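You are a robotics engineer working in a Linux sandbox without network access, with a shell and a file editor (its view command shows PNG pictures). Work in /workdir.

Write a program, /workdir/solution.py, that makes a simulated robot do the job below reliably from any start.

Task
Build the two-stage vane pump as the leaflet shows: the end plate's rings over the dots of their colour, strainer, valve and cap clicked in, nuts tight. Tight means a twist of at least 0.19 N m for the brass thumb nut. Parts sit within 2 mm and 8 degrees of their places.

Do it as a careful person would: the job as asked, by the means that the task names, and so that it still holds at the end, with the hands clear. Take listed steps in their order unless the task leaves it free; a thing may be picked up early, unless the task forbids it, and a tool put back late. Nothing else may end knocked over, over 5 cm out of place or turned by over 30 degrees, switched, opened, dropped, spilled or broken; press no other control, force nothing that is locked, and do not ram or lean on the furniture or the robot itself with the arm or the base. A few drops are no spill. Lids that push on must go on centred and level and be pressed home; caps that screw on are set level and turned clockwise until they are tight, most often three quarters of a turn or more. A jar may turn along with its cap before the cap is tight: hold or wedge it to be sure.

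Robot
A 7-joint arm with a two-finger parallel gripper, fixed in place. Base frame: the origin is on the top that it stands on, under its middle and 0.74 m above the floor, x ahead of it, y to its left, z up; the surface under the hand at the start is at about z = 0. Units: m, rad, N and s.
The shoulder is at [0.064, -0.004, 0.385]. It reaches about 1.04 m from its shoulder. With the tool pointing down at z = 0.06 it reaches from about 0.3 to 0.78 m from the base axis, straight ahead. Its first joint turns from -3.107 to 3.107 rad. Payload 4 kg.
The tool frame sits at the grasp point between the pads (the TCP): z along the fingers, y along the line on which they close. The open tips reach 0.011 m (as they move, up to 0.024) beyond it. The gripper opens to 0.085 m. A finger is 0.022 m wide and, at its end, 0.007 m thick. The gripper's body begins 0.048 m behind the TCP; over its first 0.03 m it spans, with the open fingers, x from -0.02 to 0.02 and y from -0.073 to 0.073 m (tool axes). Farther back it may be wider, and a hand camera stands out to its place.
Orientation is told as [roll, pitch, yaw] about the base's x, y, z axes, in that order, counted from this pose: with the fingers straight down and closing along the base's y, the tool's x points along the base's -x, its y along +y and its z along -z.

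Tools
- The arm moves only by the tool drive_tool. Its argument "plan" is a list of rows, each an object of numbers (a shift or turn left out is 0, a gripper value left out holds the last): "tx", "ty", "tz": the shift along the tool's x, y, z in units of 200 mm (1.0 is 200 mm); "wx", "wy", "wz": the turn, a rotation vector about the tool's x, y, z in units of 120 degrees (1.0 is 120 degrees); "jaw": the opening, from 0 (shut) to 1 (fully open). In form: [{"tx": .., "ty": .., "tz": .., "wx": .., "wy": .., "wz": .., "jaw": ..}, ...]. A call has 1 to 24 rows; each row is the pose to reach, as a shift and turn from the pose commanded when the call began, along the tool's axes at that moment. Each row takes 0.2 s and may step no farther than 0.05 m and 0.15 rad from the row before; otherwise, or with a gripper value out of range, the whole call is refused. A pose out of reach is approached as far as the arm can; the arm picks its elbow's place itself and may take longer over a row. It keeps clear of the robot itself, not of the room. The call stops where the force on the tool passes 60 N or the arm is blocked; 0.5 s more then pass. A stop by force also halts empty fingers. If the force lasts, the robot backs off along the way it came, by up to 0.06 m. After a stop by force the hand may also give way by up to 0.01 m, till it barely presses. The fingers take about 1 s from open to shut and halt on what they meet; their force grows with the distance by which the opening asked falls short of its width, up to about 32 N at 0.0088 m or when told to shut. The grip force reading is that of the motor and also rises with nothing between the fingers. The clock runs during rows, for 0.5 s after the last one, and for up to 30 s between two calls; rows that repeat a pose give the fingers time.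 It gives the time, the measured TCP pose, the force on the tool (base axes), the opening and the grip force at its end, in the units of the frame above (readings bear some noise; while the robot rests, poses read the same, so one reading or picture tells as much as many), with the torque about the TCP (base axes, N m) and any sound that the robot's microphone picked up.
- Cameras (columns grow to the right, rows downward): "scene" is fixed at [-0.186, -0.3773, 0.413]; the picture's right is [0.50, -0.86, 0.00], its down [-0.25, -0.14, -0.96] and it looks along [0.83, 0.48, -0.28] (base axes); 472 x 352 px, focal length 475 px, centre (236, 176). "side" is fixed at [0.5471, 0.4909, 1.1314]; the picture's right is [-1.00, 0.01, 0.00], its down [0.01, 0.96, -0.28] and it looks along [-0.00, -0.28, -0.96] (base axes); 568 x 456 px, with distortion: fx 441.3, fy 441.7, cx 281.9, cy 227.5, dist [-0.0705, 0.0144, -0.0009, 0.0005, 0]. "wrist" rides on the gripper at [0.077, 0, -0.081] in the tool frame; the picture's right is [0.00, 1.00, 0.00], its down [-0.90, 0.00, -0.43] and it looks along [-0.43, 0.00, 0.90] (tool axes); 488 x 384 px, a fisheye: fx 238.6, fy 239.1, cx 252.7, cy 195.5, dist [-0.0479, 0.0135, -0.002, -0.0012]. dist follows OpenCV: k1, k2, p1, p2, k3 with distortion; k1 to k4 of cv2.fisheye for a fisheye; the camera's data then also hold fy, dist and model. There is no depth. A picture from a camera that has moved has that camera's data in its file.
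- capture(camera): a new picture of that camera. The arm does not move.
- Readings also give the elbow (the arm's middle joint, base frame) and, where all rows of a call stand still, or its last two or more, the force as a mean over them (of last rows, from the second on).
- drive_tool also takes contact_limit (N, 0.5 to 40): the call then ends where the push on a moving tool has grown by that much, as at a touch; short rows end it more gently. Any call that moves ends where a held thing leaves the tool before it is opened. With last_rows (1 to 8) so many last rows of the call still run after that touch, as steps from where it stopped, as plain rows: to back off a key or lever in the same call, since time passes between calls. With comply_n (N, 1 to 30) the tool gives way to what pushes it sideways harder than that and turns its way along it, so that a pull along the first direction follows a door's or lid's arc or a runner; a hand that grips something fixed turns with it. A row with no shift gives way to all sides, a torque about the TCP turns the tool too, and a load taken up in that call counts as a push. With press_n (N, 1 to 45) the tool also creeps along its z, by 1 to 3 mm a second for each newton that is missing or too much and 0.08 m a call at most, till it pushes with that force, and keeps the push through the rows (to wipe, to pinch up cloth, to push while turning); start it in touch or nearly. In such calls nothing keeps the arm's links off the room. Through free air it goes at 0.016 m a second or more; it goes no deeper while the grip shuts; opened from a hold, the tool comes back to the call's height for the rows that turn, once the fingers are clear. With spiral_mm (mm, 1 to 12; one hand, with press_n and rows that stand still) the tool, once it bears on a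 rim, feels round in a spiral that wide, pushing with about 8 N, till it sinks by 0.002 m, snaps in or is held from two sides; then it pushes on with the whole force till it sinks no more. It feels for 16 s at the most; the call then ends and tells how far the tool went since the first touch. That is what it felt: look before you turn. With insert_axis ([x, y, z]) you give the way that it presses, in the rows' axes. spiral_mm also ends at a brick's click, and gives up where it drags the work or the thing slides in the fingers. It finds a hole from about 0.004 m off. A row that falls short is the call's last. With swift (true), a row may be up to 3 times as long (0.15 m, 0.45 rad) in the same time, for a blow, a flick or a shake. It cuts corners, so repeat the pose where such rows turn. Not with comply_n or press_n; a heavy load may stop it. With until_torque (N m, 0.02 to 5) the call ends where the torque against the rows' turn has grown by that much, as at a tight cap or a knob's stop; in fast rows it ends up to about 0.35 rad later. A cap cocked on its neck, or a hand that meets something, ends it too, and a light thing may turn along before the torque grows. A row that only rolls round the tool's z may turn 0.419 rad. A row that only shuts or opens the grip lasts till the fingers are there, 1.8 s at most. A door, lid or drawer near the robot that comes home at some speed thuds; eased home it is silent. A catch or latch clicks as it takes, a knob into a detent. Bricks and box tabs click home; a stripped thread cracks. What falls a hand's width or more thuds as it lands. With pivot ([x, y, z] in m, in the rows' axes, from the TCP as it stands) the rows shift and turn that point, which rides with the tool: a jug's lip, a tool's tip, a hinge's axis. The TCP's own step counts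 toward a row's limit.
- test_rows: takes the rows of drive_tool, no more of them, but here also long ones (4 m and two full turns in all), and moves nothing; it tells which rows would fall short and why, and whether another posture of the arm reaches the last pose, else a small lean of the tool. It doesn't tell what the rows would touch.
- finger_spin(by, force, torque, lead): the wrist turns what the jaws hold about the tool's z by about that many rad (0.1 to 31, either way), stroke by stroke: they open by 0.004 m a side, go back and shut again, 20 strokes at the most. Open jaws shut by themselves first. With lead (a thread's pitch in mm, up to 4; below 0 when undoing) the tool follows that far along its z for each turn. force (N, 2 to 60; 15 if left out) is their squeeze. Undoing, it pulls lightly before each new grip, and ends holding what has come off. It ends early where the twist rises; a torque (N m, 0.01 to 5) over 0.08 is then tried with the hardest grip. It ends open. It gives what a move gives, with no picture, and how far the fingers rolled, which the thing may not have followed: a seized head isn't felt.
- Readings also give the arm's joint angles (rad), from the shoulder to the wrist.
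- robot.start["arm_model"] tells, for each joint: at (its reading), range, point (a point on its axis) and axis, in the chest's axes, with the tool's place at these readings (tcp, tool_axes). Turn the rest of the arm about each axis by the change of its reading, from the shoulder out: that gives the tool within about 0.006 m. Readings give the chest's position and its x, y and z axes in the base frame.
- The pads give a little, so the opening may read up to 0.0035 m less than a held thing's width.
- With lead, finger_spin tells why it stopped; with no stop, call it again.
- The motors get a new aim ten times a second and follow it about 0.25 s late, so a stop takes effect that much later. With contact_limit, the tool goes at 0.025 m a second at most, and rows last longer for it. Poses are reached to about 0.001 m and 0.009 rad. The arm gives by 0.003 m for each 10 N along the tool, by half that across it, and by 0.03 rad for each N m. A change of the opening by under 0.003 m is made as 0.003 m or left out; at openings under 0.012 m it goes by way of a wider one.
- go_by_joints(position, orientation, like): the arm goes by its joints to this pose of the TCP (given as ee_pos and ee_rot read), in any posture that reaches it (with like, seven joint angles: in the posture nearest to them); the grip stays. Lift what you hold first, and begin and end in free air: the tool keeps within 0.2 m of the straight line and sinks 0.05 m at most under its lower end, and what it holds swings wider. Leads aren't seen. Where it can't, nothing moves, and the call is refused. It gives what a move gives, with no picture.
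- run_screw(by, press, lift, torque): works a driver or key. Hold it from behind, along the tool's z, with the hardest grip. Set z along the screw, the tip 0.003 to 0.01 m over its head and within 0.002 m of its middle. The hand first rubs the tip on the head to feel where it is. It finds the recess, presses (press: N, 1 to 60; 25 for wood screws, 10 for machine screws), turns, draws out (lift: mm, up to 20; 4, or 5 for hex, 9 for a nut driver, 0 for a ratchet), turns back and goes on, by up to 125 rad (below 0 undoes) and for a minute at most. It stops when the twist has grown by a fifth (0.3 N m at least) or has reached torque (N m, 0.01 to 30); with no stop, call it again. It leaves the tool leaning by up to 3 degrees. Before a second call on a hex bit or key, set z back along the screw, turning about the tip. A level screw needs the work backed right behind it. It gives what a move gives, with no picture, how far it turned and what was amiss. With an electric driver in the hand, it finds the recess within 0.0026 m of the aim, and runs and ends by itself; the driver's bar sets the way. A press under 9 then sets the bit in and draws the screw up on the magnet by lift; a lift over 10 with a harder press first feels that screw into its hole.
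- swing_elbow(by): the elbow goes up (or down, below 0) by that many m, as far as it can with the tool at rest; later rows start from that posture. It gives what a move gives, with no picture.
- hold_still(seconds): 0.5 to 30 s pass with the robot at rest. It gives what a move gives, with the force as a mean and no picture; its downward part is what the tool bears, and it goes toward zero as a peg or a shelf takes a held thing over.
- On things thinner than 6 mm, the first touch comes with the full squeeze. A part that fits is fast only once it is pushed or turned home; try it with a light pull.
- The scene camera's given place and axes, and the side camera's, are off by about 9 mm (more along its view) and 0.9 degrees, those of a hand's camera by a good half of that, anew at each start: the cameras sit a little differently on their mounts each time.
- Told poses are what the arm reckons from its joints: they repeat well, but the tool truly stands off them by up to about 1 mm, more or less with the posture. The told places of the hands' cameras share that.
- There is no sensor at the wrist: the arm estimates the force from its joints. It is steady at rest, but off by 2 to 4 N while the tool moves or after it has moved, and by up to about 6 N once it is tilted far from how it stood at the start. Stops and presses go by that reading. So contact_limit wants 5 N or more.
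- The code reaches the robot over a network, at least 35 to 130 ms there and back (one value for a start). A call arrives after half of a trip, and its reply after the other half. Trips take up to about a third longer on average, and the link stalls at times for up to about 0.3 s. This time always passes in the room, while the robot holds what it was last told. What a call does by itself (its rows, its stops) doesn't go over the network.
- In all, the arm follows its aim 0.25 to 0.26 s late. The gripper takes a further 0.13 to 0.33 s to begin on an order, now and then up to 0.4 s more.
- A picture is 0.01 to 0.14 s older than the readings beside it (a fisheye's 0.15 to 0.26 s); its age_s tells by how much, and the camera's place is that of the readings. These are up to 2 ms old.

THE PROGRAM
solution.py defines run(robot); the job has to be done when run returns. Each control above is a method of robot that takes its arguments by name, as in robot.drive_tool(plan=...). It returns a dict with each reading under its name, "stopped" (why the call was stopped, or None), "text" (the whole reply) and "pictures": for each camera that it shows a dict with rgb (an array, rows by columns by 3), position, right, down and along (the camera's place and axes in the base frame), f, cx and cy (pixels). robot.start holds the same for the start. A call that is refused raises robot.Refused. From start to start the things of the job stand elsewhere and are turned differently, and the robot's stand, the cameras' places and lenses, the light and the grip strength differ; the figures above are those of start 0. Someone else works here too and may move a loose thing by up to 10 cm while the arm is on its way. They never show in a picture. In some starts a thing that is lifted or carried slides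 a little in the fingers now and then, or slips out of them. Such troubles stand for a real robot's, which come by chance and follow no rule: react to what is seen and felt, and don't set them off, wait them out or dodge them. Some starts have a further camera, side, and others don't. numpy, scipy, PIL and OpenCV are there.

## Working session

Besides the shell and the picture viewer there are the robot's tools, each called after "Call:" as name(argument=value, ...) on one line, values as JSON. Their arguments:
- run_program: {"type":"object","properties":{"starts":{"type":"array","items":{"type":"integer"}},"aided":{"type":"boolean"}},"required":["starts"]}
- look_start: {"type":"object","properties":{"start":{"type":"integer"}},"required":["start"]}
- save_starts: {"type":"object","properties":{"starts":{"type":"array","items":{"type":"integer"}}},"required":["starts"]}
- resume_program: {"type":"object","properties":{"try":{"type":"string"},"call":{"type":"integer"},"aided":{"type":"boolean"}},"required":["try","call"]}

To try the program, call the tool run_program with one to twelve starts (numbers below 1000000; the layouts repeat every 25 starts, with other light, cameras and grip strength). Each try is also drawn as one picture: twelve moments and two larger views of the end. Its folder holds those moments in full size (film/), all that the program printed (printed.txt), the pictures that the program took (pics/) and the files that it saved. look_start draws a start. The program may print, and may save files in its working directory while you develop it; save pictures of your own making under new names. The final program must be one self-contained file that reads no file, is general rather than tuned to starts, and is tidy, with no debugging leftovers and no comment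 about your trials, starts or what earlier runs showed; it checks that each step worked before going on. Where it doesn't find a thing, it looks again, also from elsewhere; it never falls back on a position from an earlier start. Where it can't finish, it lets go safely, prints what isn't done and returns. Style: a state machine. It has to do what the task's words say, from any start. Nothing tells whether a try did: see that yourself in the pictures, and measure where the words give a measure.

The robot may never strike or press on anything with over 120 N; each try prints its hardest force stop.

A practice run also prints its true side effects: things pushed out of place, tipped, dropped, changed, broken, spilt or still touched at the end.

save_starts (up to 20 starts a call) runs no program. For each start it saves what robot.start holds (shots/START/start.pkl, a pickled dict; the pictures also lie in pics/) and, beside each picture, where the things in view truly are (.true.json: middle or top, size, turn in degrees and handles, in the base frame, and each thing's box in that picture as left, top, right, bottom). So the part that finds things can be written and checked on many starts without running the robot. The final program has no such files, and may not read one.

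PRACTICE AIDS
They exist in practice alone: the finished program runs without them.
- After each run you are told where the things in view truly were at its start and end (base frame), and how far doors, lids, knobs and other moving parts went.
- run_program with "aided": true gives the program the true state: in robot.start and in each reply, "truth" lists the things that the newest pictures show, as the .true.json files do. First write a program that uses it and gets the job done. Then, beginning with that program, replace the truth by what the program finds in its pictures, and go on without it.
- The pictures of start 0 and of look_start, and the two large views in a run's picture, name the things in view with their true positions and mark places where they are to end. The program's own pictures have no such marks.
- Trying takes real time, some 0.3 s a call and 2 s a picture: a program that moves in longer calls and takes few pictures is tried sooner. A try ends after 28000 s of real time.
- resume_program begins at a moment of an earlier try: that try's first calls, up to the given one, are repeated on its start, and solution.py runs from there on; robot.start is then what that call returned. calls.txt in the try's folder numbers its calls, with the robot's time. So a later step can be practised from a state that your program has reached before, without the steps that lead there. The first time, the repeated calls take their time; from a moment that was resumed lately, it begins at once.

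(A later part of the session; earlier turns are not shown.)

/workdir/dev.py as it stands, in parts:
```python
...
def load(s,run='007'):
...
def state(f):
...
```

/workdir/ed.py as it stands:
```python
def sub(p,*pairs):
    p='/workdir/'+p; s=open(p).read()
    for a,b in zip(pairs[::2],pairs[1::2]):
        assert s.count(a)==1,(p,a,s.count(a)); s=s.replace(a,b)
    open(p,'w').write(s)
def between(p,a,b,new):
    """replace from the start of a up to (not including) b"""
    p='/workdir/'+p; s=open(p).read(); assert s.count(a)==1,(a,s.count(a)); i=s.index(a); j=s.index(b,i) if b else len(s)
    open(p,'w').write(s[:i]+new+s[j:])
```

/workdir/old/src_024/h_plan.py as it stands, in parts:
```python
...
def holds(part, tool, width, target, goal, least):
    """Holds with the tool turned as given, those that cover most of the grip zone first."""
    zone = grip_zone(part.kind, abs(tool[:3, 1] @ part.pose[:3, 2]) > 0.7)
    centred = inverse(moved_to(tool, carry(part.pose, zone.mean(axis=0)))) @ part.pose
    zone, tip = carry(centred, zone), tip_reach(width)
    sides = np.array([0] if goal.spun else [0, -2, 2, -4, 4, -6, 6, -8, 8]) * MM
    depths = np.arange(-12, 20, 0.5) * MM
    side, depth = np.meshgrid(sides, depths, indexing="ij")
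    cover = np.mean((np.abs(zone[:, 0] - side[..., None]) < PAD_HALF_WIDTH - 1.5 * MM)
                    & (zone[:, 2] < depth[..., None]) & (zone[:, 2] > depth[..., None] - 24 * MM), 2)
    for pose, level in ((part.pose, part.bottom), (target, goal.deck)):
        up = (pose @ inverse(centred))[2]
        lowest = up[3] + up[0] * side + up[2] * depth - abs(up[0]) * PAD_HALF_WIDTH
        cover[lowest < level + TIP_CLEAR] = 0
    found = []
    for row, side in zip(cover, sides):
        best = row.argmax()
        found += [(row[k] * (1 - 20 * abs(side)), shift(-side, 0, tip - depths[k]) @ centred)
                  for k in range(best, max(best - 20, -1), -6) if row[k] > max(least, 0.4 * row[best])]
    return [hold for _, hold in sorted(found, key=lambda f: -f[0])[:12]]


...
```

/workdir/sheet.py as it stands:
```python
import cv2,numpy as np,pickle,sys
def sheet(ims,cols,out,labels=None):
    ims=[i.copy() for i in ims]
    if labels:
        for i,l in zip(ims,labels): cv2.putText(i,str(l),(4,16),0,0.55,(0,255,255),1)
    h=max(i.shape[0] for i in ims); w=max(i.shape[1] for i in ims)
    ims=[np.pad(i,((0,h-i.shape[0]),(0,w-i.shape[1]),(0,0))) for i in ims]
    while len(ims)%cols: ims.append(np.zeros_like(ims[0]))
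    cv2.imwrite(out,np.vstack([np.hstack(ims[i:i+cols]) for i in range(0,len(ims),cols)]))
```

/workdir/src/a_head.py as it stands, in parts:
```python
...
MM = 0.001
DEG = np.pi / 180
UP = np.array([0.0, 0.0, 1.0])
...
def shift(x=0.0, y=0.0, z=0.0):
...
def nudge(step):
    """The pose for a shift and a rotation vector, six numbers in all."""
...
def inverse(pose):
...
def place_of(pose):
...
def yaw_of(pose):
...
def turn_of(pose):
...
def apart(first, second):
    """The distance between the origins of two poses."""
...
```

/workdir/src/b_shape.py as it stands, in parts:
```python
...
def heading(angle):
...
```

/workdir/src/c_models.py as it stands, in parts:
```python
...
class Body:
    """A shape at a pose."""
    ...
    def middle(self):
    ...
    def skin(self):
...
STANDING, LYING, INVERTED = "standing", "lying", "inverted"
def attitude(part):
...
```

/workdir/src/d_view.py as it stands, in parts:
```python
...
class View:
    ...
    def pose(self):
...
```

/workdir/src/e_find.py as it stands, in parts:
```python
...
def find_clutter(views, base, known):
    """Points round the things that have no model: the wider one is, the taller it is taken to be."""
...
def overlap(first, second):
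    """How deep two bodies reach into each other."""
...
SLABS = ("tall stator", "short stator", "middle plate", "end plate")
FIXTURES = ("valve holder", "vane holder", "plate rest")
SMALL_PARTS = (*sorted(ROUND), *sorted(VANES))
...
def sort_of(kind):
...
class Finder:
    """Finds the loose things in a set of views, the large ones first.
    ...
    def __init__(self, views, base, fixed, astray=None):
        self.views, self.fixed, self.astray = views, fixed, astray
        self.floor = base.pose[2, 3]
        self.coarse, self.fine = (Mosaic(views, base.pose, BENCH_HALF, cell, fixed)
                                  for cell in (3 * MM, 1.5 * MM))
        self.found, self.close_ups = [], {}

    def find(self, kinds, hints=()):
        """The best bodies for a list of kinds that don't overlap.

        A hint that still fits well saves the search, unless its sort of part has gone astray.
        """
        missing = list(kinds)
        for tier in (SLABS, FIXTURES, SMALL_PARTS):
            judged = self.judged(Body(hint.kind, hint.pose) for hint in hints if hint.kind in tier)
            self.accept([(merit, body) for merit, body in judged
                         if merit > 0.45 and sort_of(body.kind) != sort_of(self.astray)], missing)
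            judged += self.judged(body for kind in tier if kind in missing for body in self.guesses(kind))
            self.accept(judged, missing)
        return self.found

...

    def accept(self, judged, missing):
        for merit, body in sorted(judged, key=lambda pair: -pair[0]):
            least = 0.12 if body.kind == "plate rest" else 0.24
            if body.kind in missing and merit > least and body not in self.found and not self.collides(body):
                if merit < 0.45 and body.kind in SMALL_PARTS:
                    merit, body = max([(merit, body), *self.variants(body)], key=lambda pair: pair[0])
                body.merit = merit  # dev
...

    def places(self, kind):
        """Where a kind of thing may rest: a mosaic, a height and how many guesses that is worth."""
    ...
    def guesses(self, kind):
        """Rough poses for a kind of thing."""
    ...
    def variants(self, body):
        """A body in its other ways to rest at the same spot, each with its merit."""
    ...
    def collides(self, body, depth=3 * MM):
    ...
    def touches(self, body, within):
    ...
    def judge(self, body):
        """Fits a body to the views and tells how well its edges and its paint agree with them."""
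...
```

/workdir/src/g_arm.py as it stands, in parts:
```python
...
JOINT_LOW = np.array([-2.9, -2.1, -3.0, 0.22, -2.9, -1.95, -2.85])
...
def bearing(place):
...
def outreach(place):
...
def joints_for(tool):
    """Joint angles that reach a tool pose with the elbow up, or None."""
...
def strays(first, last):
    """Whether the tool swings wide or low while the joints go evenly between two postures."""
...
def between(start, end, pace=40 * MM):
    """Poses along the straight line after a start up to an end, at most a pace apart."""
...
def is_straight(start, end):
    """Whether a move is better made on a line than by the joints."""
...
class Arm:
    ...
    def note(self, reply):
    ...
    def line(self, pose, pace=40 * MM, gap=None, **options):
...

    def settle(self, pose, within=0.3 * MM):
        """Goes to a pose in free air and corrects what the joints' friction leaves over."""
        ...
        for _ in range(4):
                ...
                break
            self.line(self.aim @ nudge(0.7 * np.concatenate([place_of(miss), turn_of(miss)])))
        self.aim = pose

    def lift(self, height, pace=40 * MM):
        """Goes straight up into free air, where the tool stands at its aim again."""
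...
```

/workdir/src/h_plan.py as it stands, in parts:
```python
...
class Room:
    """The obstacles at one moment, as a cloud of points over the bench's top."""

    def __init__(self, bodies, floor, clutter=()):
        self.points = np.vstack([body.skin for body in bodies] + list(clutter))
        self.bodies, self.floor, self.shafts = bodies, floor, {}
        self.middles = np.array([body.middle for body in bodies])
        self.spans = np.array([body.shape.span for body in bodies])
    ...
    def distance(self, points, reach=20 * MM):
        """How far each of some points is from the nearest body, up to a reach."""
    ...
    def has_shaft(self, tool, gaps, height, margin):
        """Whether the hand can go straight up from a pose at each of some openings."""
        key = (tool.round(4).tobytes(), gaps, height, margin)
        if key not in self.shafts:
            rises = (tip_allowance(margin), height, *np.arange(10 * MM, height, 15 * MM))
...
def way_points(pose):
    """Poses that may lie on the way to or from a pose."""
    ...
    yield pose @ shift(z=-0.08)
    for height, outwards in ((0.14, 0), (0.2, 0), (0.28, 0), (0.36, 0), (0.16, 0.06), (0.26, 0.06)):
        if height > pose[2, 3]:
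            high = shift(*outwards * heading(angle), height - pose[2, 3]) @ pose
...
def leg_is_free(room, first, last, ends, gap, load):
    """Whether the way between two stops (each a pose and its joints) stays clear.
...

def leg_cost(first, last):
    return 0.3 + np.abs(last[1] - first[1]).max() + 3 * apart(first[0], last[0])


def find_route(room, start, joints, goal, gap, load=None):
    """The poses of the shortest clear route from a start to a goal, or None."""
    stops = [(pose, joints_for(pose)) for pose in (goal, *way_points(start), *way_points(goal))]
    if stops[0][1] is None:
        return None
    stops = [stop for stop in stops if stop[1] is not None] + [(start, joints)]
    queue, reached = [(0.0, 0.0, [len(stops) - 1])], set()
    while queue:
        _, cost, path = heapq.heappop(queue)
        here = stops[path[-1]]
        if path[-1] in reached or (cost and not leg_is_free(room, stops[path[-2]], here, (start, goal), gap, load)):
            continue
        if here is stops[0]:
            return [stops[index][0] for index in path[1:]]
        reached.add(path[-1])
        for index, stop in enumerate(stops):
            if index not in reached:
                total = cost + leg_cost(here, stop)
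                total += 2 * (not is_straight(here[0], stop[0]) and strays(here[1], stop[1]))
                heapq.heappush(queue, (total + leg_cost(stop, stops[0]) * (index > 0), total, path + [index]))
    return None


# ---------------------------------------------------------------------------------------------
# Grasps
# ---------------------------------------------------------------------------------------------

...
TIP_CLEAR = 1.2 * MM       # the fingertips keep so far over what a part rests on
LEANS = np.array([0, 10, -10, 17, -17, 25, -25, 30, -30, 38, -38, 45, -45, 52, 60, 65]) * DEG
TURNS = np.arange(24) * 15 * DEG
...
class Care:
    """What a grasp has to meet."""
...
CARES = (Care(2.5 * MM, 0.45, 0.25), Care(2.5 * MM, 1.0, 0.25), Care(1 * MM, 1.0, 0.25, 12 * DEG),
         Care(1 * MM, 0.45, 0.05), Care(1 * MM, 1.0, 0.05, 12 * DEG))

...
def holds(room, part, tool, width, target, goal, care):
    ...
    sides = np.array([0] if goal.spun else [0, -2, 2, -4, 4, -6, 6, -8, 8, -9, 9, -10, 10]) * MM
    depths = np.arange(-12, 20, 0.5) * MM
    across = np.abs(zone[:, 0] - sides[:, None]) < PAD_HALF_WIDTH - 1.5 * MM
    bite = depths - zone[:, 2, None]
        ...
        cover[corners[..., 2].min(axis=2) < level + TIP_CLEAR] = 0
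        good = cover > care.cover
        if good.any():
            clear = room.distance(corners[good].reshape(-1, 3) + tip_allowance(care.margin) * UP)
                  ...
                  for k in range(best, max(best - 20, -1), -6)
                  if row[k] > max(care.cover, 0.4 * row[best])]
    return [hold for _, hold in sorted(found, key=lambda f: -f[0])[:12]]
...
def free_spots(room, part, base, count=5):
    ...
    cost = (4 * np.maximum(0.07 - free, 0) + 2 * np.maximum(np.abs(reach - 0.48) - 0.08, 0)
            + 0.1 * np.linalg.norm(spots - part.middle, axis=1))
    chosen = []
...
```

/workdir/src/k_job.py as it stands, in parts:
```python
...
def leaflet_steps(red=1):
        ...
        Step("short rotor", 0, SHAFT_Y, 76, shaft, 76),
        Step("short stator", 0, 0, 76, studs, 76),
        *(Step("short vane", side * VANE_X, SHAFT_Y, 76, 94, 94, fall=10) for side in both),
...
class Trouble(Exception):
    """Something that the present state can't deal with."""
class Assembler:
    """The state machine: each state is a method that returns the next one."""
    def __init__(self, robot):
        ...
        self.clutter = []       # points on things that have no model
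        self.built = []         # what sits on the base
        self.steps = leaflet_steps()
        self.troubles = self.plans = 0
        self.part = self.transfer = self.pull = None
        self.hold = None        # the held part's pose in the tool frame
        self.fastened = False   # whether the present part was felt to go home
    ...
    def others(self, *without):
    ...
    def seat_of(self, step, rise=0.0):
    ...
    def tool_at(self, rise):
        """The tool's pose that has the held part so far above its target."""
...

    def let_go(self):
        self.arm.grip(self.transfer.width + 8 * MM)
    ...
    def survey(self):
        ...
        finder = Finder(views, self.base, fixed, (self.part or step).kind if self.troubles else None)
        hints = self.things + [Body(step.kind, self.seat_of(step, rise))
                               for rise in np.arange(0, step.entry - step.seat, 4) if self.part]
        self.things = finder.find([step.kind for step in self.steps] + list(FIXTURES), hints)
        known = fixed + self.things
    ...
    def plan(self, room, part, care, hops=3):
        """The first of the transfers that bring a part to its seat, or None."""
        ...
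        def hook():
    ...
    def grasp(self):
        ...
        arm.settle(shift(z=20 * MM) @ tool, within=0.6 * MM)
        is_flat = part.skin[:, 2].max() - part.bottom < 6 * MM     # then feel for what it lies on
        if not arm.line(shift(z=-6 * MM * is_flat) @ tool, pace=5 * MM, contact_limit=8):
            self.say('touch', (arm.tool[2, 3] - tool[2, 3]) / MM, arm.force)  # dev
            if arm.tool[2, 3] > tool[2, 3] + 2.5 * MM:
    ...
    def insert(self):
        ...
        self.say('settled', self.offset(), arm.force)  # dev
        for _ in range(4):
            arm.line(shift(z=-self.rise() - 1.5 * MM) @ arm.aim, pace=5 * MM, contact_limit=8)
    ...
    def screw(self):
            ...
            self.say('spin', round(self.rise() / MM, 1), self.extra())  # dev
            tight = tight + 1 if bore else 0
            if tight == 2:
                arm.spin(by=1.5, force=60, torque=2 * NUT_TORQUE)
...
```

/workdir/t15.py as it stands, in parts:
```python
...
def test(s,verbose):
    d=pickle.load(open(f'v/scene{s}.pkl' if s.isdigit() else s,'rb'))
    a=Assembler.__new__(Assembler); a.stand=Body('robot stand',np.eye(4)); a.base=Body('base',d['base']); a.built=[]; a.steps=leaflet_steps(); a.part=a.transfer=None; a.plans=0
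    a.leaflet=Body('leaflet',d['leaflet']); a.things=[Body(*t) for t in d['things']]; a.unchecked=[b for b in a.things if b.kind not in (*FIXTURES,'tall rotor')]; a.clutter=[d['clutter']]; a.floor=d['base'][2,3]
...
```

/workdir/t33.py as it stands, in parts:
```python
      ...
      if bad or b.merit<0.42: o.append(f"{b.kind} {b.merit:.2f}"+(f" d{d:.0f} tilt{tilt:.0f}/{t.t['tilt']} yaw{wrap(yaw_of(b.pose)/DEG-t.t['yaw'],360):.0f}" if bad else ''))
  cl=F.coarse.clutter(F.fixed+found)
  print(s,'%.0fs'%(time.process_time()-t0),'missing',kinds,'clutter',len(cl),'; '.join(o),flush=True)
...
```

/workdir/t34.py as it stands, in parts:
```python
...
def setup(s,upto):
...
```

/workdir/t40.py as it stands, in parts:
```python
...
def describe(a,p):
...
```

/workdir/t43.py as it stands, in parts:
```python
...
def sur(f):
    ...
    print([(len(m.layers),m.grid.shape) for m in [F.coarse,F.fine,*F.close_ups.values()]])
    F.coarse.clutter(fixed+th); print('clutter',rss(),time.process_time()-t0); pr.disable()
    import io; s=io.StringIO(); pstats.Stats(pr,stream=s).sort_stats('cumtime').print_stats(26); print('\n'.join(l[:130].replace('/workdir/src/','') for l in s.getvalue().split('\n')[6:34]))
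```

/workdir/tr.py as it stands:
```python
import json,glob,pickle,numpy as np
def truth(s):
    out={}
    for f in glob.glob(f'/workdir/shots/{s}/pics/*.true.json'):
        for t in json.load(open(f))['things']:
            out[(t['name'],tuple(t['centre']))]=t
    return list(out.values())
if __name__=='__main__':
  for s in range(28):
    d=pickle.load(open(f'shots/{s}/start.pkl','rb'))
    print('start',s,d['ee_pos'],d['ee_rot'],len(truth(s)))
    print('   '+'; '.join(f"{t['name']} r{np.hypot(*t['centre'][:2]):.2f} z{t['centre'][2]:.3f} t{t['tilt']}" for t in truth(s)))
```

```bash
cd /workdir && export OMP_NUM_THREADS=1; cat > e1.py <<'E'
from ed import *
between('src/h_plan.py','def leg_cost(first, last):','\n\n# -----','''def leg_cost(first, last):
    return 0.3 + np.abs(last[1] - first[1]).max() + 3 * apart(first[0], last[0])


def find_route(room, start, joints, goal, gap, load=None):
    """The poses of the shortest clear route from a start to a goal, or None.  Loads are kept low."""
    stops = [(pose, joints_for(pose)) for pose in (goal, *way_points(start), *way_points(goal))]
    if stops[0][1] is None:
        return None
    stops = [stop for stop in stops if stop[1] is not None] + [(start, joints)]
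    queue, reached = [(0.0, 0.0, [len(stops) - 1])], set()
    while queue:
        _, cost, path = heapq.heappop(queue)
        here = stops[path[-1]]
        if path[-1] in reached:
            continue
        if cost and not leg_is_free(room, stops[path[-2]], here, (start, goal), gap, load):
            continue
        if here is stops[0]:
            return [stops[index][0] for index in path[1:]]
        reached.add(path[-1])
        for index, stop in enumerate(stops):
            if index not in reached:
                total = cost + leg_cost(here, stop)
                total += 2 * (not is_straight(here[0], stop[0]) and strays(here[1], stop[1]))
                total += 20 * max(stop[0][2, 3] - max(start[2, 3], goal[2, 3]), 0) * bool(load)
                ahead = leg_cost(stop, stops[0]) if index else 0
                heapq.heappush(queue, (total + ahead, total, path + [index]))
    return None
''')
sub('src/h_plan.py','''(0.14, 0), (0.2, 0), (0.28, 0), (0.36, 0), (0.16, 0.06), (0.26, 0.06)):''','''(0.1, 0), (0.14, 0), (0.18, 0), (0.22, 0), (0.28, 0), (0.36, 0),
                             (0.16, 0.06), (0.26, 0.06)):''',
'''        if height > pose[2, 3]:''','''        if height > pose[2, 3] + 5 * MM:''',
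'''            + 0.1 * np.linalg.norm(spots - part.middle, axis=1))''','''            + 0.5 * np.linalg.norm(spots - part.middle, axis=1)
            + 0.2 * np.linalg.norm(spots - base.middle, axis=1))''',
'''        good = cover > care.cover
''','''        good = cover > least
''',
'''                  if row[k] > max(care.cover, 0.4 * row[best])]''','''                  if row[k] > max(least, 0.4 * row[best])]''',
'''    depths = np.arange(-12, 20, 0.5) * MM
''','''    depths, least = np.arange(-12, 20, 0.5) * MM, SPIN_COVER if goal.spun else care.cover
''',
'''LEANS = np''','''SPIN_COVER = 0.5           # the least share of its grip zone by which a part is screwed down
LEANS = np''',
'''    def __init__(self, bodies, floor, clutter=()):
''','''    def __init__(self, bodies, floor, clutter=(), bumps=()):
''',
'''        self.bodies, self.floor, self.shafts = bodies, floor, {}
''','''        self.bodies, self.floor, self.bumps, self.shafts = bodies, floor, bumps, {}
''',
'''        key = (tool.round(4).tobytes(), gaps, height, margin)
''','''        if any(apart(tool, bump) < 15 * MM and np.trace(inverse(tool) @ bump) > 3.85 for bump in self.bumps):
            return False
        key = (tool.round(4).tobytes(), gaps, height, margin)
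''',
'''    """The obstacles at one moment, as a cloud of points over the bench's top."""''',
'''    """The obstacles at one moment, as a cloud of points over the bench's top.

    Bumps are tool poses that could not be reached because the hand met something on its way down.
    """''')
between('src/g_arm.py','    def settle(self','        for _ in range(4):','''    def lower(self, pose, force=8):
        """Goes slowly to a pose, but only as far as a touch that is felt twice; returns if it got there."""
        for _ in range(2):
            if self.line(pose, pace=5 * MM, contact_limit=force):
                return True
            stop = self.tool
            self.lift(2 * MM)
        self.line(stop)
        return False

    def settle(self, pose, within=0.3 * MM):
        """Goes to a pose in free air and corrects what the joints' friction leaves over."""
        if not self.line(pose, pace=5 * MM, contact_limit=15):
            return False
''')
sub('src/g_arm.py','''            self.line(self.aim @ nudge(0.7 * np.concatenate([place_of(miss), turn_of(miss)])))
        self.aim = pose
''','''            self.line(self.aim @ nudge(0.7 * np.concatenate([place_of(miss), turn_of(miss)])))
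        self.aim = pose
        return True
''')
E
python3 e1.py; grep -n "settle\|Room(" src/k_job.py; grep -h "touch \|hover.*vane" runs/02[04]*/log.txt runs/031*/log.txt | grep touch | cut -c1-100
```

```text
100:        return Room([self.stand] + self.others(*without), self.floor, self.clutter)
300:        room = Room([self.stand] + self.others(part) + stack, self.floor, self.clutter)
360:        arm.settle(shift(z=20 * MM) @ hook(), within=1 * MM)
386:        arm.settle(shift(z=20 * MM) @ tool, within=0.6 * MM)
425:        arm.settle(self.tool_at(8 * MM), within=1 * MM)
437:            arm.settle(self.tool_at(self.transfer.goal.stroke + 4 * MM))
438:        self.say('settled', self.offset(), arm.force)  # dev
   [229 409s] touch 12.057875994861904 [ 0.8 -1.6  0.9]
   [268 536s] touch -1.560730500457682 [0.3 0.1 0.8]
   [542 1015s] touch 32.75902526004032 [ 0.3 -2.4  0.3]
   [595 1095s] touch 32.659025260040295 [-0.1 -1.4  2.7]
   [648 1182s] touch 32.35902526004032 [ 1.4 -0.3  1.5]
```

```bash
cd /workdir && export OMP_NUM_THREADS=1; cat > e1.py <<'E'
from ed import *
between('src/g_arm.py','    def lower(self','    def settle(self','')
sub('src/g_arm.py','''        """Goes to a pose in free air and corrects what the joints' friction leaves over."""''',
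'''        """Goes gently to a pose and corrects what the joints' friction leaves over, unless it touches."""''')
sub('src/k_job.py','''        return Room([self.stand] + self.others(*without), self.floor, self.clutter)''','''        return Room([self.stand] + self.others(*without), self.floor, self.clutter, self.bumps)''',
'''        self.built = []  ''','''        self.bumps = []         # grasps of the present step at which the hand met something
        self.built = []  ''',
'''        self.troubles = self.plans = 0
        self.fastened = False
''','''        self.troubles = self.plans = 0
        self.fastened, self.bumps = False, []
''',
'''        arm.settle(shift(z=20 * MM) @ hook(), within=1 * MM)
        if not arm.line(hook(), pace=5 * MM, contact_limit=8):
            raise Trouble("the fingers met something")
''','''        self.reach_down(hook())
''',
'''        arm.settle(shift(z=20 * MM) @ tool, within=0.6 * MM)
        is_flat = part.skin[:, 2].max() - part.bottom < 6 * MM     # then feel for what it lies on
        if not arm.line(shift(z=-6 * MM * is_flat) @ tool, pace=5 * MM, contact_limit=8):
            self.say('touch', (arm.tool[2, 3] - tool[2, 3]) / MM, arm.force)  # dev
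            if arm.tool[2, 3] > tool[2, 3] + 2.5 * MM:
                raise Trouble("the fingers met something")
            arm.lift(1 * MM)
''','''        is_flat = part.skin[:, 2].max() - part.bottom < 6 * MM     # then feel for what it lies on
        self.reach_down(tool, beyond=6 * MM * is_flat)
''',
'''    def let_go(self):''','''    def reach_down(self, tool, beyond=0.0):
        """Lowers the empty hand to a pose, or to a touch at most so far beyond it."""
        arm = self.arm
        if not (arm.settle(shift(z=20 * MM) @ tool, within=0.6 * MM)
                and arm.line(shift(z=-beyond) @ tool, pace=5 * MM, contact_limit=8)):
            self.say('touch', (arm.tool[2, 3] - tool[2, 3]) / MM, arm.force)  # dev
            if arm.tool[2, 3] > tool[2, 3] + 2.5 * MM:
                self.bumps.append(tool)
                raise Trouble("the hand met something")
            arm.lift(1 * MM)

    def lower_to(self, rise, within):
        """Lowers the held part through free air to so far above its target."""
        if not self.arm.settle(self.tool_at(rise), within):
            raise Trouble(f"the {self.part.kind} was stopped on its way down")

    def let_go(self):''',
'''        arm.settle(self.tool_at(8 * MM), within=1 * MM)
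''','''        self.lower_to(8 * MM, within=1 * MM)
''',
'''            arm.settle(self.tool_at(self.transfer.goal.stroke + 4 * MM))
''','''            self.lower_to(self.transfer.goal.stroke + 4 * MM, within=0.3 * MM)
''',
'''            tight = tight + 1 if bore else 0
''','''            if arm.gap < self.transfer.width / 2:
                raise Trouble("the fingers have lost the nut")
            tight = tight + 1 if bore else 0
''')
sub('src/g_arm.py','def settle(self, pose, within=0.3 * MM):','def settle(self, pose, within):')
sub('src/e_find.py','''        missing = list(kinds)
        for tier''','''        missing, self.hints = list(kinds), hints
        for tier''',
'''        self.found, self.close_ups = [], {}
''','''        self.found, self.hints, self.close_ups = [], (), {}
''',
'''    def accept(self, judged, missing):
        for merit, body in sorted(judged, key=lambda pair: -pair[0]):
''','''    def credit(self, body):
        """How likely a body is in itself: things stay near where they were, and large ones lie flat."""
        near = any(hint.kind == body.kind and np.linalg.norm(hint.middle - body.middle) < 0.15
                   for hint in self.hints)
        return (1.0 if near else 0.7) * (0.7 if body.kind in SLABS and attitude(body) == LYING else 1.0)

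    def accept(self, judged, missing):
        for merit, body in sorted(judged, key=lambda pair: -pair[0] * self.credit(pair[1])):
''')
E
python3 e1.py; cat > t47.py <<'E'
from t43 import *
from t40 import states
d,views,base,fixed=sur('runs/031_start12/sur2.pkl'); a=state('runs/031_start12/st/242.pkl')
F=Finder(views,base,fixed+[base]+a.built,'short stator'); old=F.accept
def acc(j,m):
    print([(b.kind,round(float(me),2),attitude(b),b.middle.round(2).tolist()) for me,b in j if b.kind in('short stator','spacer') and me>0.1]); old(j,m)
F.accept=acc
th=F.find([s.kind for s in a.steps]+list(FIXTURES),a.things); print([(b.kind,b.middle.round(2).tolist()) for b in th if b.kind in('short stator','spacer')])
E
python3 t47.py | cut -c1-700
```

```text
[]
[('short stator', 0.47, 'standing', [0.93, 0.32, 0.01]), ('short stator', 0.12, 'lying', [0.34, -0.18, 0.03]), ('short stator', 0.54, 'lying', [0.6, -0.19, 0.03]), ('short stator', 0.2, 'standing', [0.73, 0.34, 0.01]), ('short stator', 0.15, 'lying', [0.38, -0.29, 0.03]), ('short stator', 0.11, 'lying', [1.15, 0.36, 0.03]), ('short stator', 0.22, 'lying', [0.32, -0.35, 0.03]), ('short stator', 0.21, 'standing', [0.26, -0.2, 0.01]), ('short stator', 0.18, 'lying', [0.89, 0.11, 0.03]), ('short stator', 0.17, 'lying', [0.38, -0.22, 0.03]), ('short stator', 0.49, 'standing', [0.93, 0.32, 0.01]), ('short stator', 0.62, 'lying', [0.6, -0.19, 0.04]), ('short stator', 0.19, 'lying', [0.32, -0.35, 0.
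[]
[]
[]
[('spacer', 0.39, 'standing', [0.39, -0.08, 0.01]), ('spacer', 0.17, 'standing', [0.35, 0.31, 0.01]), ('spacer', 0.39, 'standing', [0.39, -0.08, 0.01]), ('spacer', 0.17, 'standing', [0.35, 0.31, 0.01]), ('spacer', 0.17, 'lying', [0.37, -0.22, 0.01]), ('spacer', 0.11, 'lying', [0.36, -0.22, 0.01]), ('spacer', 0.16, 'standing', [0.2, -0.08, 0.01]), ('spacer', 0.11, 'standing', [0.23, -0.06, 0.01]), ('spacer', 0.14, 'lying', [0.54, 0.23, 0.01]), ('spacer', 0.14, 'lying', [0.55, 0.25, 0.02]), ('spacer', 0.13, 'lying', [0.53, 0.23, 0.01]), ('spacer', 0.19, 'lying', [0.61, 0.19, 0.01]), ('spacer', 0.17, 'lying', [0.51, 0.2, 0.02]), ('spacer', 0.2, 'lying', [0.69, 0.31, 0.01]), ('spacer', 0.16, 'ly
[('short stator', [0.93, 0.32, 0.01]), ('spacer', [0.39, -0.08, 0.01])]
```

```bash
cd /workdir && export OMP_NUM_THREADS=1; cat > e1.py <<'E'
from ed import *
between('src/e_find.py','    def find(self, kinds','    def places(','''    def find(self, kinds, hints=()):
        """The best bodies for a list of kinds that don't overlap.

        A hint that still fits well saves the search, and one that fits a little stands in if the
        search finds nothing; but not so for the sort of part that has gone astray.
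        """
        missing, self.hints = list(kinds), hints
        for tier in (SLABS, FIXTURES, SMALL_PARTS):
            judged = self.judged(Body(hint.kind, hint.pose) for hint in hints if hint.kind in tier)
            trusted = [pair for pair in judged if sort_of(pair[1].kind) != sort_of(self.astray)]
            self.accept(trusted, missing, 0.45)
            judged += self.judged(body for kind in tier if kind in missing for body in self.guesses(kind))
            self.accept(judged, missing, 0.24)
            self.accept(trusted + [pair for pair in judged if pair[1].kind == "plate rest"], missing, 0.12)
        return self.found

    def judged(self, bodies):
        return [(self.judge(body), body) for body in bodies]

    def credit(self, body):
        """How likely a body is in itself: things stay near where they were, and large ones lie flat."""
        near = any(hint.kind == body.kind and np.linalg.norm(hint.middle - body.middle) < 0.15
                   for hint in self.hints)
        return (1.0 if near else 0.7) * (0.7 if body.kind in SLABS and attitude(body) == LYING else 1.0)

    def accept(self, judged, missing, least):
        for merit, body in sorted(judged, key=lambda pair: -pair[0] * self.credit(pair[1])):
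            if body.kind in missing and merit > least and body not in self.found and not self.collides(body):
                if merit < 0.45 and body.kind in SMALL_PARTS:
                    merit, body = max([(merit, body), *self.variants(body)], key=lambda pair: pair[0])
                body.merit = merit  # dev
                missing.remove(body.kind)
                self.found.append(body)

''')
E
python3 e1.py; sed -i 's/def acc(j,m):/def acc(j,m,l):/; s/; old(j,m)/; old(j,m,l)/; s/    print(\[(b.kind,round.*me>0.1\]); /    /' t47.py; python3 t47.py | cut -c1-300; cat t15.py; sed -i 's/F.coarse.clutter(F.fixed+found)/find_clutter(F.views,B,F.fixed+found)/' t33.py; sed -i 's/F.coarse.clutter(fixed+th)/find_clutter(views,base,fixed+th)/' t43.py; sed -i 's/a.plans=0$/a.plans=0; a.bumps=[]/' t34.py
```

```text
[('short stator', [0.93, 0.32, 0.01]), ('spacer', [0.39, -0.08, 0.01]), ('spacer', [0.35, 0.31, 0.01])]
from dev import *
def test(s,verbose):
    d=pickle.load(open(f'v/scene{s}.pkl' if s.isdigit() else s,'rb'))
    a=Assembler.__new__(Assembler); a.stand=Body('robot stand',np.eye(4)); a.base=Body('base',d['base']); a.built=[]; a.steps=leaflet_steps(); a.part=a.transfer=None; a.plans=0
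    a.leaflet=Body('leaflet',d['leaflet']); a.things=[Body(*t) for t in d['things']]; a.unchecked=[b for b in a.things if b.kind not in (*FIXTURES,'tall rotor')]; a.clutter=[d['clutter']]; a.floor=d['base'][2,3]
    a.say=print; out=[]; n=0; T0=time.process_time()
    while a.steps:
        t0=time.process_time(); st=a.steps[0]; n+=1; a.plans=0
        try:
            if n>6: raise Trouble('LOOP '+st.kind)
            nxt=a.choose()
        except Trouble as e: out.append(f'!!{e} {time.process_time()-t0:.0f}s'); a.steps.pop(0); n=0; continue
        if nxt==a.make_room:
            out.append('ROOM')
            try: nxt=a.make_room()
            except Trouble as e: out.append(f'!!{e} {time.process_time()-t0:.0f}s'); a.steps.pop(0); n=0; continue
        if nxt==a.approach: a.part.pose=a.transfer.source
        p=a.part; dt=time.process_time()-t0; dt=f' ({dt:.0f}s)' if dt>3 else ''
        if nxt==a.drag: out.append(f'{p.kind} r{outreach(p.middle):.2f} drag {np.linalg.norm(a.pull.way):.2f} lean {np.arcsin(a.pull.hook[2,0])/DEG:.0f}{dt}'); p.pose=shift(*a.pull.way)@p.pose; continue
        tr=a.transfer; T=p.pose@inverse(tr.hold); U=tr.target@inverse(tr.hold); l1,l2=np.arcsin(T[2,0])/DEG,np.arcsin(U[2,0])/DEG
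        if verbose: print(p.kind,tr.goal.on_pump,'r %.2f'%outreach(p.middle),'hold',place_of(tr.hold)/MM,'lean %.0f %.0f'%(l1,l2),'yaw %.0f'%(wrap(yaw_of(U)-a.far_yaw())/DEG),joints_for(T),dt)
        if not tr.goal.on_pump or abs(l1)>1 or dt: out.append(f"{p.kind} {'' if tr.goal.on_pump else attitude(Body(p.kind,tr.target))[0].upper()}{l1:.0f}/{l2:.0f}{dt}")
        p.pose=tr.target
        if tr.goal.on_pump: a.transfer=None; p.pose=shift(z=-st.fall*MM)@p.pose; a.things.remove(p); a.built.append(p); a.steps.pop(0); n=0
    print(s,'%.0fs'%(time.process_time()-T0),'; '.join(out),flush=True)
for s in sys.argv[1:]: test(s,len(sys.argv)==2)
```

```bash
cd /workdir && export OMP_NUM_THREADS=1; cat > e1.py <<'E'
from ed import *
sub('src/k_job.py','''        hints = self.things + [Body(step.kind, self.seat_of(step, rise))
                               for rise in np.arange(0, step.entry - step.seat, 4) if self.part]
''','''        rises = np.arange(0, step.entry - step.seat, 4) if finder.astray == step.kind else ()
        hints = self.things + [Body(step.kind, self.seat_of(step, rise)) for rise in rises]
''')
E
python3 e1.py; sed -i 's/a.plans=0$/a.plans=0; a.bumps=[]/' t15.py; cat > t48.py <<'E'
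from t43 import *
for f in sorted(glob.glob('runs/0[23][014]_start*/sur1.pkl')):
    s=f.split('start')[1].split('/')[0]
    d,views,base,fixed=sur(f); known=fixed+[base]+[Body(*t) for t in d['things']]
    cl=find_clutter(views,base,known); print(s,len(d['things']),sorted((round(1e3*b.distance(cl).min()),b.kind) for b in known[3:])[:2],end='; ')
    pickle.dump(dict(base=d['base'],leaflet=d['leaflet'],things=d['things'],clutter=cl),open(f'v/scene{s}.pkl','wb'))
E
python3 t48.py; echo; (timeout 480 python3 t15.py 5 7 9 10 11 12 13 14 15 19 > v/p1.txt 2>&1 &) ; timeout 480 python3 t15.py 0 1 2 3 4 6 16 20 24 23 8 > v/p2.txt 2>&1; sleep 5; cat v/p1.txt v/p2.txt | cut -c1-400
```

```text
19 20 [(47, 'spacer'), (82, 'nut')]; 2 20 [(60, 'nut'), (77, 'nut')]; 24 20 [(61, 'nut'), (76, 'cap')]; 6 20 [(102, 'tall rotor'), (145, 'middle plate')]; 0 20 [(102, 'spacer'), (111, 'strainer')]; 1 20 [(70, 'valve'), (76, 'nut')]; 16 20 [(91, 'nut'), (94, 'spacer')]; 20 20 [(57, 'nut'), (79, 'valve')]; 23 20 [(73, 'spacer'), (113, 'nut')]; 3 20 [(55, 'valve'), (103, 'nut')]; 4 20 [(74, 'nut'), (77, 'short stator')]; 8 20 [(32, 'nut'), (36, 'spacer')]; 10 20 [(127, 'nut'), (150, 'short rotor')]; 11 20 [(82, 'nut'), (86, 'spacer')]; 12 20 [(94, 'nut'), (101, 'spacer')]; 13 20 [(59, 'nut'), (79, 'valve')]; 14 20 [(78, 'short stator'), (81, 'spacer')]; 15 20 [(80, 'nut'), (117, 'short stator')]; 5 20 [(29, 'nut'), (39, 'strainer')]; 7 20 [(60, 'spacer'), (82, 'nut')]; 9 20 [(58, 'nut'), (92, 'strainer')]; 
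5 34s tall rotor -0/0 (4s); cap S-0/-11; valve S-38/52; strainer L25/25 (8s); strainer S-45/45; spacer -17/-17; nut S-17/-17 (5s)
7 27s short rotor 10/10; short stator 25/25; valve L-10/-10; valve S60/-30; strainer L10/10 (6s); strainer S-45/45 (4s); nut S-10/-10
9 72s tall rotor -0/-0 (5s); tall vane 10/10; short rotor 25/25 (5s); short stator r0.90 drag 0.24 lean 38; short vane 10/10; valve S-45/45; strainer L-0/-0 (24s); strainer S-45/45 (21s); nut S-10/-10
10 18s tall vane 10/10; short rotor S38/38; short stator 25/25; short vane S30/30; valve L-0/-0; valve S60/-30; strainer S-45/45; spacer -10/-10; nut S-0/-0
11 21s tall stator 10/10; tall vane 10/10; short rotor S25/25 (3s); short stator 25/25; cap -17/-17; valve S-38/52; strainer L-17/-17; strainer S60/-30
12 34s tall rotor 25/25 (20s); tall vane 10/10; tall vane S17/17; short stator r0.83 drag 0.15 lean 25; valve L-10/-10; valve S60/-30; strainer S60/-30; nut S10/10
13 43s tall rotor -0/0 (10s); short stator 10/10; cap S-38/52; valve L30/30 (6s); valve S-38/52 (3s); strainer L-0/-0 (8s); strainer S-30/60 (3s); spacer -10/-10; nut S-10/-10
14 30s tall rotor -0/0 (9s); short rotor 25/25; cap S-25/65 (4s); valve S-25/65; strainer S-25/65 (4s)
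15 20s tall vane -10/-10; short rotor 30/30; short stator 17/17; valve S-25/65 (4s); strainer L-0/-0; strainer S52/-38; spacer -10/-10; spacer -17/-17
19 37s tall rotor -0/-0 (11s); middle plate 10/10; valve L-0/-0 (7s); valve S-30/60 (4s); strainer S-45/45
0 53s tall rotor -0/-0 (7s); tall stator S25/25; short rotor 10/10; short stator r0.90 drag 0.24 lean 38; short vane S17/17 (5s); valve S45/-45 (5s); strainer L-0/-0 (11s); strainer S-30/60 (10s); nut S-10/-10
1 46s tall rotor -0/0 (8s); tall stator 17/17; tall vane S10/10; ROOM; short stator r0.87 drag 0.12 lean 30 (11s); ROOM; short vane S-0/0 (4s); short stator r0.75 drag 0.12 lean 10; cap S-10/1; valve S-38/52; strainer L-0/-0 (6s); strainer S-38/52; nut S-10/-10; nut S-0/0
2 40s tall rotor -0/-0 (13s); short stator 10/10; cap S-25/65 (6s); valve S60/-30; strainer S-25/65 (9s); nut S-10/-10
3 30s tall rotor 25/25 (16s); short stator r0.87 drag 0.24 lean 30; valve S-38/52; strainer S-25/65; nut S-10/-10
4 43s tall rotor -0/0 (16s); short stator r0.83 drag 0.24 lean 25; short vane 25/25 (4s); cap S-0/-6; valve S-25/65 (4s); strainer S-25/65 (4s)
6 38s tall rotor -0/-0 (15s); short stator 17/17; cap S-0/-6 (4s); valve L-0/-0 (3s); valve S52/-38; strainer S-25/65
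16 26s tall rotor -0/-0 (5s); tall vane 10/10; short rotor 10/10; short stator r0.86 drag 0.21 lean 25; cap S-0/-15; valve S60/-30; strainer L17/17 (7s); strainer S-45/45; spacer -10/-10
20 33s tall rotor -0/0 (5s); tall stator r0.82 drag 0.15 lean 17; short rotor 17/17; cap S-25/65 (5s); valve L-0/-0 (5s); valve S-38/52; strainer S-25/65; spacer -10/-10
24 25s short stator 10/10; valve L-0/-0 (5s); valve S-38/52 (4s); strainer S-25/65; spacer -25/-25; nut S-17/-17
23 27s tall rotor 10/10 (4s); tall stator r0.87 drag 0.18 lean 30; tall vane 10/10; short stator S-45/-45 (4s); ROOM; !!the short vane can't be grasped 0s; valve L-0/-0; valve S60/-30; strainer L-0/-0; strainer S65/-25; spacer -10/-10; nut S-10/-10
8 24s short vane S-0/-0 (8s); short rotor S38/38; short stator 25/25; short vane 10/10; valve S-30/60; strainer S-25/65; spacer -10/-10; nut S-0/-0
```

```bash
cd /workdir && export OMP_NUM_THREADS=1; cat > t44.py <<'E'
from dev import *
from t40 import *
from t34 import setup
a=setup(23,7)
p=max((b for b in a.things if b.kind=='short vane'),key=lambda b:outreach(b.middle)); describe(a,p)
print([t for t in pickle.load(open('runs/024_start23/sur1.pkl','rb'))['truth'] if t['name']=='short vane'], yaw_of(p.pose)/DEG,bearing(p.middle)/DEG)
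a.things=[b for b in a.things if b.kind!='short vane' or b is p]
room=a.room(p)
for elbow in (0.22,0.12):
  JOINT_LOW[3]=elbow
  for skew in (12,20):
    for dr in (0,0.003,0.006,0.01,0.015,0.02):
        q=Body(p.kind,shift(*dr*heading(bearing(p.middle)))@p.pose); room.shafts={}
        tr=a.plan(room,q,Care(1*MM,1.0,0.05,skew*DEG))
        if tr: T=q.pose@inverse(tr.hold); print(elbow,skew,dr,'lean %.0f'%(np.arcsin(T[2,0])/DEG),place_of(tr.hold)/MM,tr.width,joints_for(T))
        else: print(elbow,skew,dr,None); break
E
timeout 500 python3 t44.py | cut -c1-400; grep -h "plan short vane\|TROUBLE" runs/024_start23/log.txt | cut -c1-150 | head; python3 - <<'E'
import re,glob
import numpy as np
E
```

```text
short vane r 0.948 [-356.37  193.64    8.5 ] standing False bottom -0.2 yaw-bearing 47 [(185, 'leaflet'), (247, 'vane holder'), (304, 'base')] clutter 185
[{'name': 'short vane', 'centre': [0.438, -0.223, 0.009], 'size': [0.01, 0.005, 0.017], 'yaw': 122.0, 'tilt': 0, 'foot_top_z': [0.0, 0.017]}, {'name': 'short vane', 'centre': [0.897, -0.442, 0.009], 'size': [0.01, 0.005, 0.017], 'yaw': -3.0, 'tilt': 0, 'foot_top_z': [0.0, 0.017]}] 19.410195312738022 -27.821671567112386
0.22 12 0 None
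0.22 20 0 lean 60 [-13.36   0.    23.25] 0.01 [-0.33  1.73  0.    0.3   1.32  0.49 -1.58]
0.22 20 0.003 lean 65 [-13.7    0.    22.09] 0.01 [-0.32  1.77  0.    0.31 -1.58 -0.51  1.32]
0.22 20 0.006 None
0.12 12 0 None
0.12 20 0 lean 60 [-13.36   0.    23.25] 0.01 [-0.33  1.73  0.    0.3   1.32  0.49 -1.58]
0.12 20 0.003 lean 60 [-13.36   0.    23.25] 0.01 [-0.33  1.75  0.    0.24  1.25  0.5  -1.51]
0.12 20 0.006 lean 65 [-13.7    0.    22.09] 0.01 [-0.32  1.79  0.    0.25 -1.64 -0.51  1.38]
0.12 20 0.01 None
   [272 497s] plan short vane hold [-2.01 -0.   33.91] up [ 0.  0. -1.] True 0.023
   [297 527s] TROUBLE the short vane can't be grasped 
   [337 571s] plan short vane hold [-13.36  -0.01  23.16] up [ 0.87  0.   -0.5 ] False 0.023
   [349 627s] TROUBLE the arm was stopped on its way heard: thud | stopped: the held thing left the tool; the commanded pose is now the measured one
   [394 687s] plan short vane hold [ 2.   -0.   33.91] up [ 0.  0. -1.] True 0.023
   [660 1089s] TROUBLE the arm was stopped on its way stopped in row 1: the held thing left the tool; the commanded pose is now the measured one
   [750 1435s] TROUBLE the nut can't be grasped 
   [796 1522s] TROUBLE the nut can't be grasped 
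   [841 1609s] TROUBLE the nut can't be grasped 
   [886 1696s] TROUBLE the nut can't be grasped 
```

```bash
cd /workdir && python3 - <<'E'
import glob,re
for f in sorted(glob.glob('runs/0[23][014]_start*/log.txt')):
    L=open(f).read().split('\n'); st='';kind=''; n=0; out=[]
    for l in L:
        m=re.match(r'(\w+) \[',l)
        if m: st=m[1]
        if ' plan ' in l: kind=re.search(r'plan (.*) hold',l)[1]
        if 'gripped' in l: n+=1
        if 'TROUBLE' in l and ('left the tool' in l or 'slipped' in l): out.append(f"{kind}/{st}{'/joints' if 'row' not in l else ''}")
    print(f.split('/')[1],n,out)
E
cat x_drop.py
```

```text
020_start19 20 []
020_start2 12 []
020_start24 4 ['tall vane/grasp']
020_start6 20 ['tall stator/bring', 'short rotor/grasp']
021_start19 0 []
024_start0 24 []
024_start1 24 []
024_start16 8 ['tall stator/bring', 'tall stator/bring']
024_start20 28 ['tall rotor/bring/joints', 'short vane/bring/joints']
024_start23 24 ['short vane/bring/joints', 'nut/bring']
024_start3 21 []
024_start4 11 []
024_start8 12 []
031_start10 24 ['end plate/grasp']
031_start11 28 ['tall vane/grasp', 'middle plate/grasp', 'middle plate/grasp']
031_start12 23 []
031_start13 23 []
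031_start14 22 []
031_start15 21 ['strainer/grasp']
031_start5 24 []
031_start7 26 ['tall vane/grasp', 'tall vane/grasp', 'valve/bring']
031_start9 15 ['end plate/grasp', 'strainer/bring/joints']

# practice only: lets parts fall to rehearse the recovery
def rehearse(drops,seed,stop=None,once=True):
    rng=np.random.default_rng(seed); left=list(drops); _bring=Assembler.bring; _choose=Assembler.choose
    def bring(self):
        if self.part.kind in left and self.transfer.goal.on_pump and (not once or not self.troubles):
            left.remove(self.part.kind); arm=self.arm; here=place_of(arm.aim); goal=place_of(self.tool_at(0))
            p=here+rng.uniform(0,0.7)**2*(goal-here); p[2]=self.floor+rng.uniform(0.08,0.17)
            if np.linalg.norm((p-goal)[:2])<0.09: p[2]=self.floor+0.19
            try: self.travel(moved_to(arm.aim,p))
            except Trouble: pass
            self.say('LET FALL',self.part.kind,place_of(arm.aim))
            d=rng.normal(size=2); d*=0.012/np.linalg.norm(d)
            arm.drive([shift(*d*k)@arm.aim for k in (1,2,3)],gap=self.transfer.width+0.012); arm.drive([arm.aim]*3)
            if not once: self.troubles=self.plans=0
            raise Trouble('let fall')
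        return _bring(self)
    def choose(self):
        return None if self.steps and self.steps[0].kind==stop else _choose(self)
    Assembler.bring=bring; Assembler.choose=choose
```

```bash
cd /workdir && cat > e1.py <<'E'
from ed import *
sub('src/h_plan.py','Care(1 * MM, 0.45, 0.05), Care(1 * MM, 1.0, 0.05, 12 * DEG))','Care(1 * MM, 0.45, 0.05), Care(1 * MM, 1.0, 0.05, 12 * DEG), Care(1 * MM, 1.0, 0.05, 22 * DEG))')
E
python3 e1.py; cat > x_roll.py <<'E'

# practice only: how far does a round part roll when it is let go in motion
def roll_test(paces):
    left=list(paces); _bring=Assembler.bring
    def bring(self):
        arm=self.arm; pace,height=left.pop(0)
        arm.line(shift(z=height-arm.aim[2,3])@arm.aim)
        axis=(arm.tool@self.hold)[:3,2]; d=np.cross(axis,UP)
        if np.linalg.norm(d)<0.5: d=np.array([0,1.,0])
        d/=np.linalg.norm(d); d*=np.sign(d@(np.array([0.4,0.15,0])-place_of(arm.aim)))
        rows=[]
        for k in range(1,9):
            step=place_of(inverse(arm.aim)@shift(*d*k*pace*MM)@arm.aim)/0.2
            rows.append(dict(tx=step[0],ty=step[1],tz=step[2],**({'jaw':0.5} if k>1 else {})))
        start=place_of(arm.aim).copy(); arm.note(self.robot.drive_tool(plan=[{k:float(v) for k,v in r.items()} for r in rows])); arm.aim=arm.tool
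        self.say('LET FALL',pace,height,start,d,place_of(arm.tool),self.extra())
        arm.note(self.robot.hold_still(seconds=20)); self.troubles=self.plans=0; self.hold=None
        raise Trouble('let fall')
    _choose=Assembler.choose
    def choose(self):
        self.say('FOUND',[(b.middle,attitude(b)) for b in self.things if b.kind=='strainer'])
        return _choose(self) if left and any(b.kind=='strainer' for b in self.things) else None
    Assembler.bring=bring; Assembler.choose=choose
E
python3 mk.py x_tab.py x_dev.py x_roll.py; echo '["031_start9",498,"a.bumps=[]; a.clutter=a.clutter[:1]; roll_test([(5,0.1),(10,0.1),(10,0.16),(5,0.16),(10,0.16),(10,0.1),(20,0.1),(20,0.1),(30,0.1)])","bring"]' > resume.json
```

```text
ATTR? astype
```

Call:
resume_program(try="031_start9", call=498)

```text
start 9: the program ran to its end; ended at 1357 s after 209 calls; force stops 0; side effects: none; picture: runs/032_start9/film.png
truly, at the start (base frame, m): tall stator middle [0.716, 0.233, 0.015], turned 176.0 degrees; tall rotor middle [0.48, 0.289, 0.015], turned 11.0 degrees; tall vane middle [0.687, 0.42, 0.023], turned -152.0 degrees; tall vane middle [0.661, 0.406, 0.023], turned -152.0 degrees; middle plate middle [0.412, 0.024, 0.016], turned -131.0 degrees; short stator middle [0.841, 0.437, 0.009], turned -49.0 degrees; short rotor middle [0.82, 0.349, 0.009], turned 120.0 degrees; short vane middle [0.454, 0.118, 0.009], turned -93.0 degrees; short vane middle [0.627, 0.526, 0.009], turned -162.0 degrees; end plate middle [0.479, -0.035, 0.017], turned -131.0 degrees; steel spacer middle [0.593, 0.152, 0.008], turned -166.0 degrees; steel spacer middle [0.341, 0.045, 0.008], turned 148.0 degrees; inlet strainer middle [0.419, -0.118, 0.009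], turned 34.0 degrees; exhaust valve middle [0.309, 0.199, 0.009], turned -115.0 degrees; shaft cap middle [0.587, -0.09, 0.009], turned 45.0 degrees; brass thumb nut middle [0.506, -0.2, 0.007], turned -88.0 degrees
truly, at the end (base frame, m): tall stator middle [0.558, 0.205, 0.053], turned -135.0 degrees; tall rotor middle [0.557, 0.206, 0.053], turned 45.0 degrees; middle plate middle [0.558, 0.205, 0.072], turned -135.0 degrees; short stator middle [0.559, 0.205, 0.085], turned 45.0 degrees; end plate middle [0.559, 0.205, 0.099], turned -135.0 degrees; steel spacer middle [0.593, 0.152, 0.008], turned -166.0 degrees; steel spacer middle [0.341, 0.045, 0.008], turned 148.0 degrees; inlet strainer middle [0.193, -0.142, 0.013], turned 97.0 degrees; exhaust valve middle [0.54, 0.187, 0.107], turned -107.0 degrees; shaft cap middle [0.559, 0.205, 0.108], turned 46.0 degrees; brass thumb nut middle [0.506, -0.2, 0.007], turned -88.0 degrees; brass thumb nut middle [0.294, -0.025, 0.007], turned 164.0 degrees; yellow vial middle [0.284, -0.168, 0.037], turned -135.0 degrees; purple vial middle [0.259, -0.194, 0.037], turned -135.0 degrees; plate rest middle [0.445, -0.005, 0.006], turned -131.0 degrees; manifold lid middle [0.301, -0.315, 0.027], turned -135.0 degrees
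bring: let fall
bring: let fall
bring: let fall
bring: let fall
Not done: strainer, spacer, spacer, nut, nut
```

```bash
cd /workdir; grep "LET FALL\|FOUND\|surveyed\|refused\|TROUBLE" runs/032_start9/log.txt | cut -c1-220; python3 - <<'E'
import pickle,glob
for f in sorted(glob.glob('runs/032_start9/sur*.pkl')):
    print(f,[(t['centre'],t['yaw'],t['tilt']) for t in pickle.load(open(f,'rb'))['truth'] if 'strainer' in t['name']])
E
```

```text
   [500 872s] LET FALL 5 0.1 [ 0.41 -0.13  0.1 ] [-0.54  0.84  0.  ] [ 0.39 -0.09  0.1 ] 
   [501 892s] TROUBLE let fall 
   [543 959s] surveyed 13 missing [] ['spacer 0.40 standing']
   [543 959s] FOUND [(array([ 0.38, -0.09,  0.01]), 'lying')]
   [554 1006s] LET FALL 10 0.1 [ 0.38 -0.08  0.1 ] [-0.95  0.32 -0.  ] [ 0.31 -0.05  0.1 ] 
   [555 1026s] TROUBLE let fall 
   [597 1097s] surveyed 13 missing [] []
   [597 1097s] FOUND [(array([0.33, 0.01, 0.01]), 'lying')]
   [608 1143s] LET FALL 10 0.16 [0.33 0.03 0.16] [ 0.96 -0.28  0.  ] [0.41 0.   0.16] heard: thud
   [609 1163s] TROUBLE let fall 
   [652 1226s] surveyed 13 missing [] ['spacer 0.39 standing']
   [652 1226s] FOUND [(array([0.35, 0.01, 0.01]), 'lying')]
   [663 1272s] LET FALL 5 0.16 [0.35 0.01 0.16] [ 0.98 -0.2   0.  ] [ 0.39 -0.    0.16] heard: thud
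   [664 1292s] TROUBLE let fall 
   [707 1357s] surveyed 13 missing ['strainer'] []
   [707 1357s] FOUND []
runs/032_start9/sur4.pkl []
runs/032_start9/sur5.pkl []
runs/032_start9/sur6.pkl []
runs/032_start9/sur7.pkl []
```

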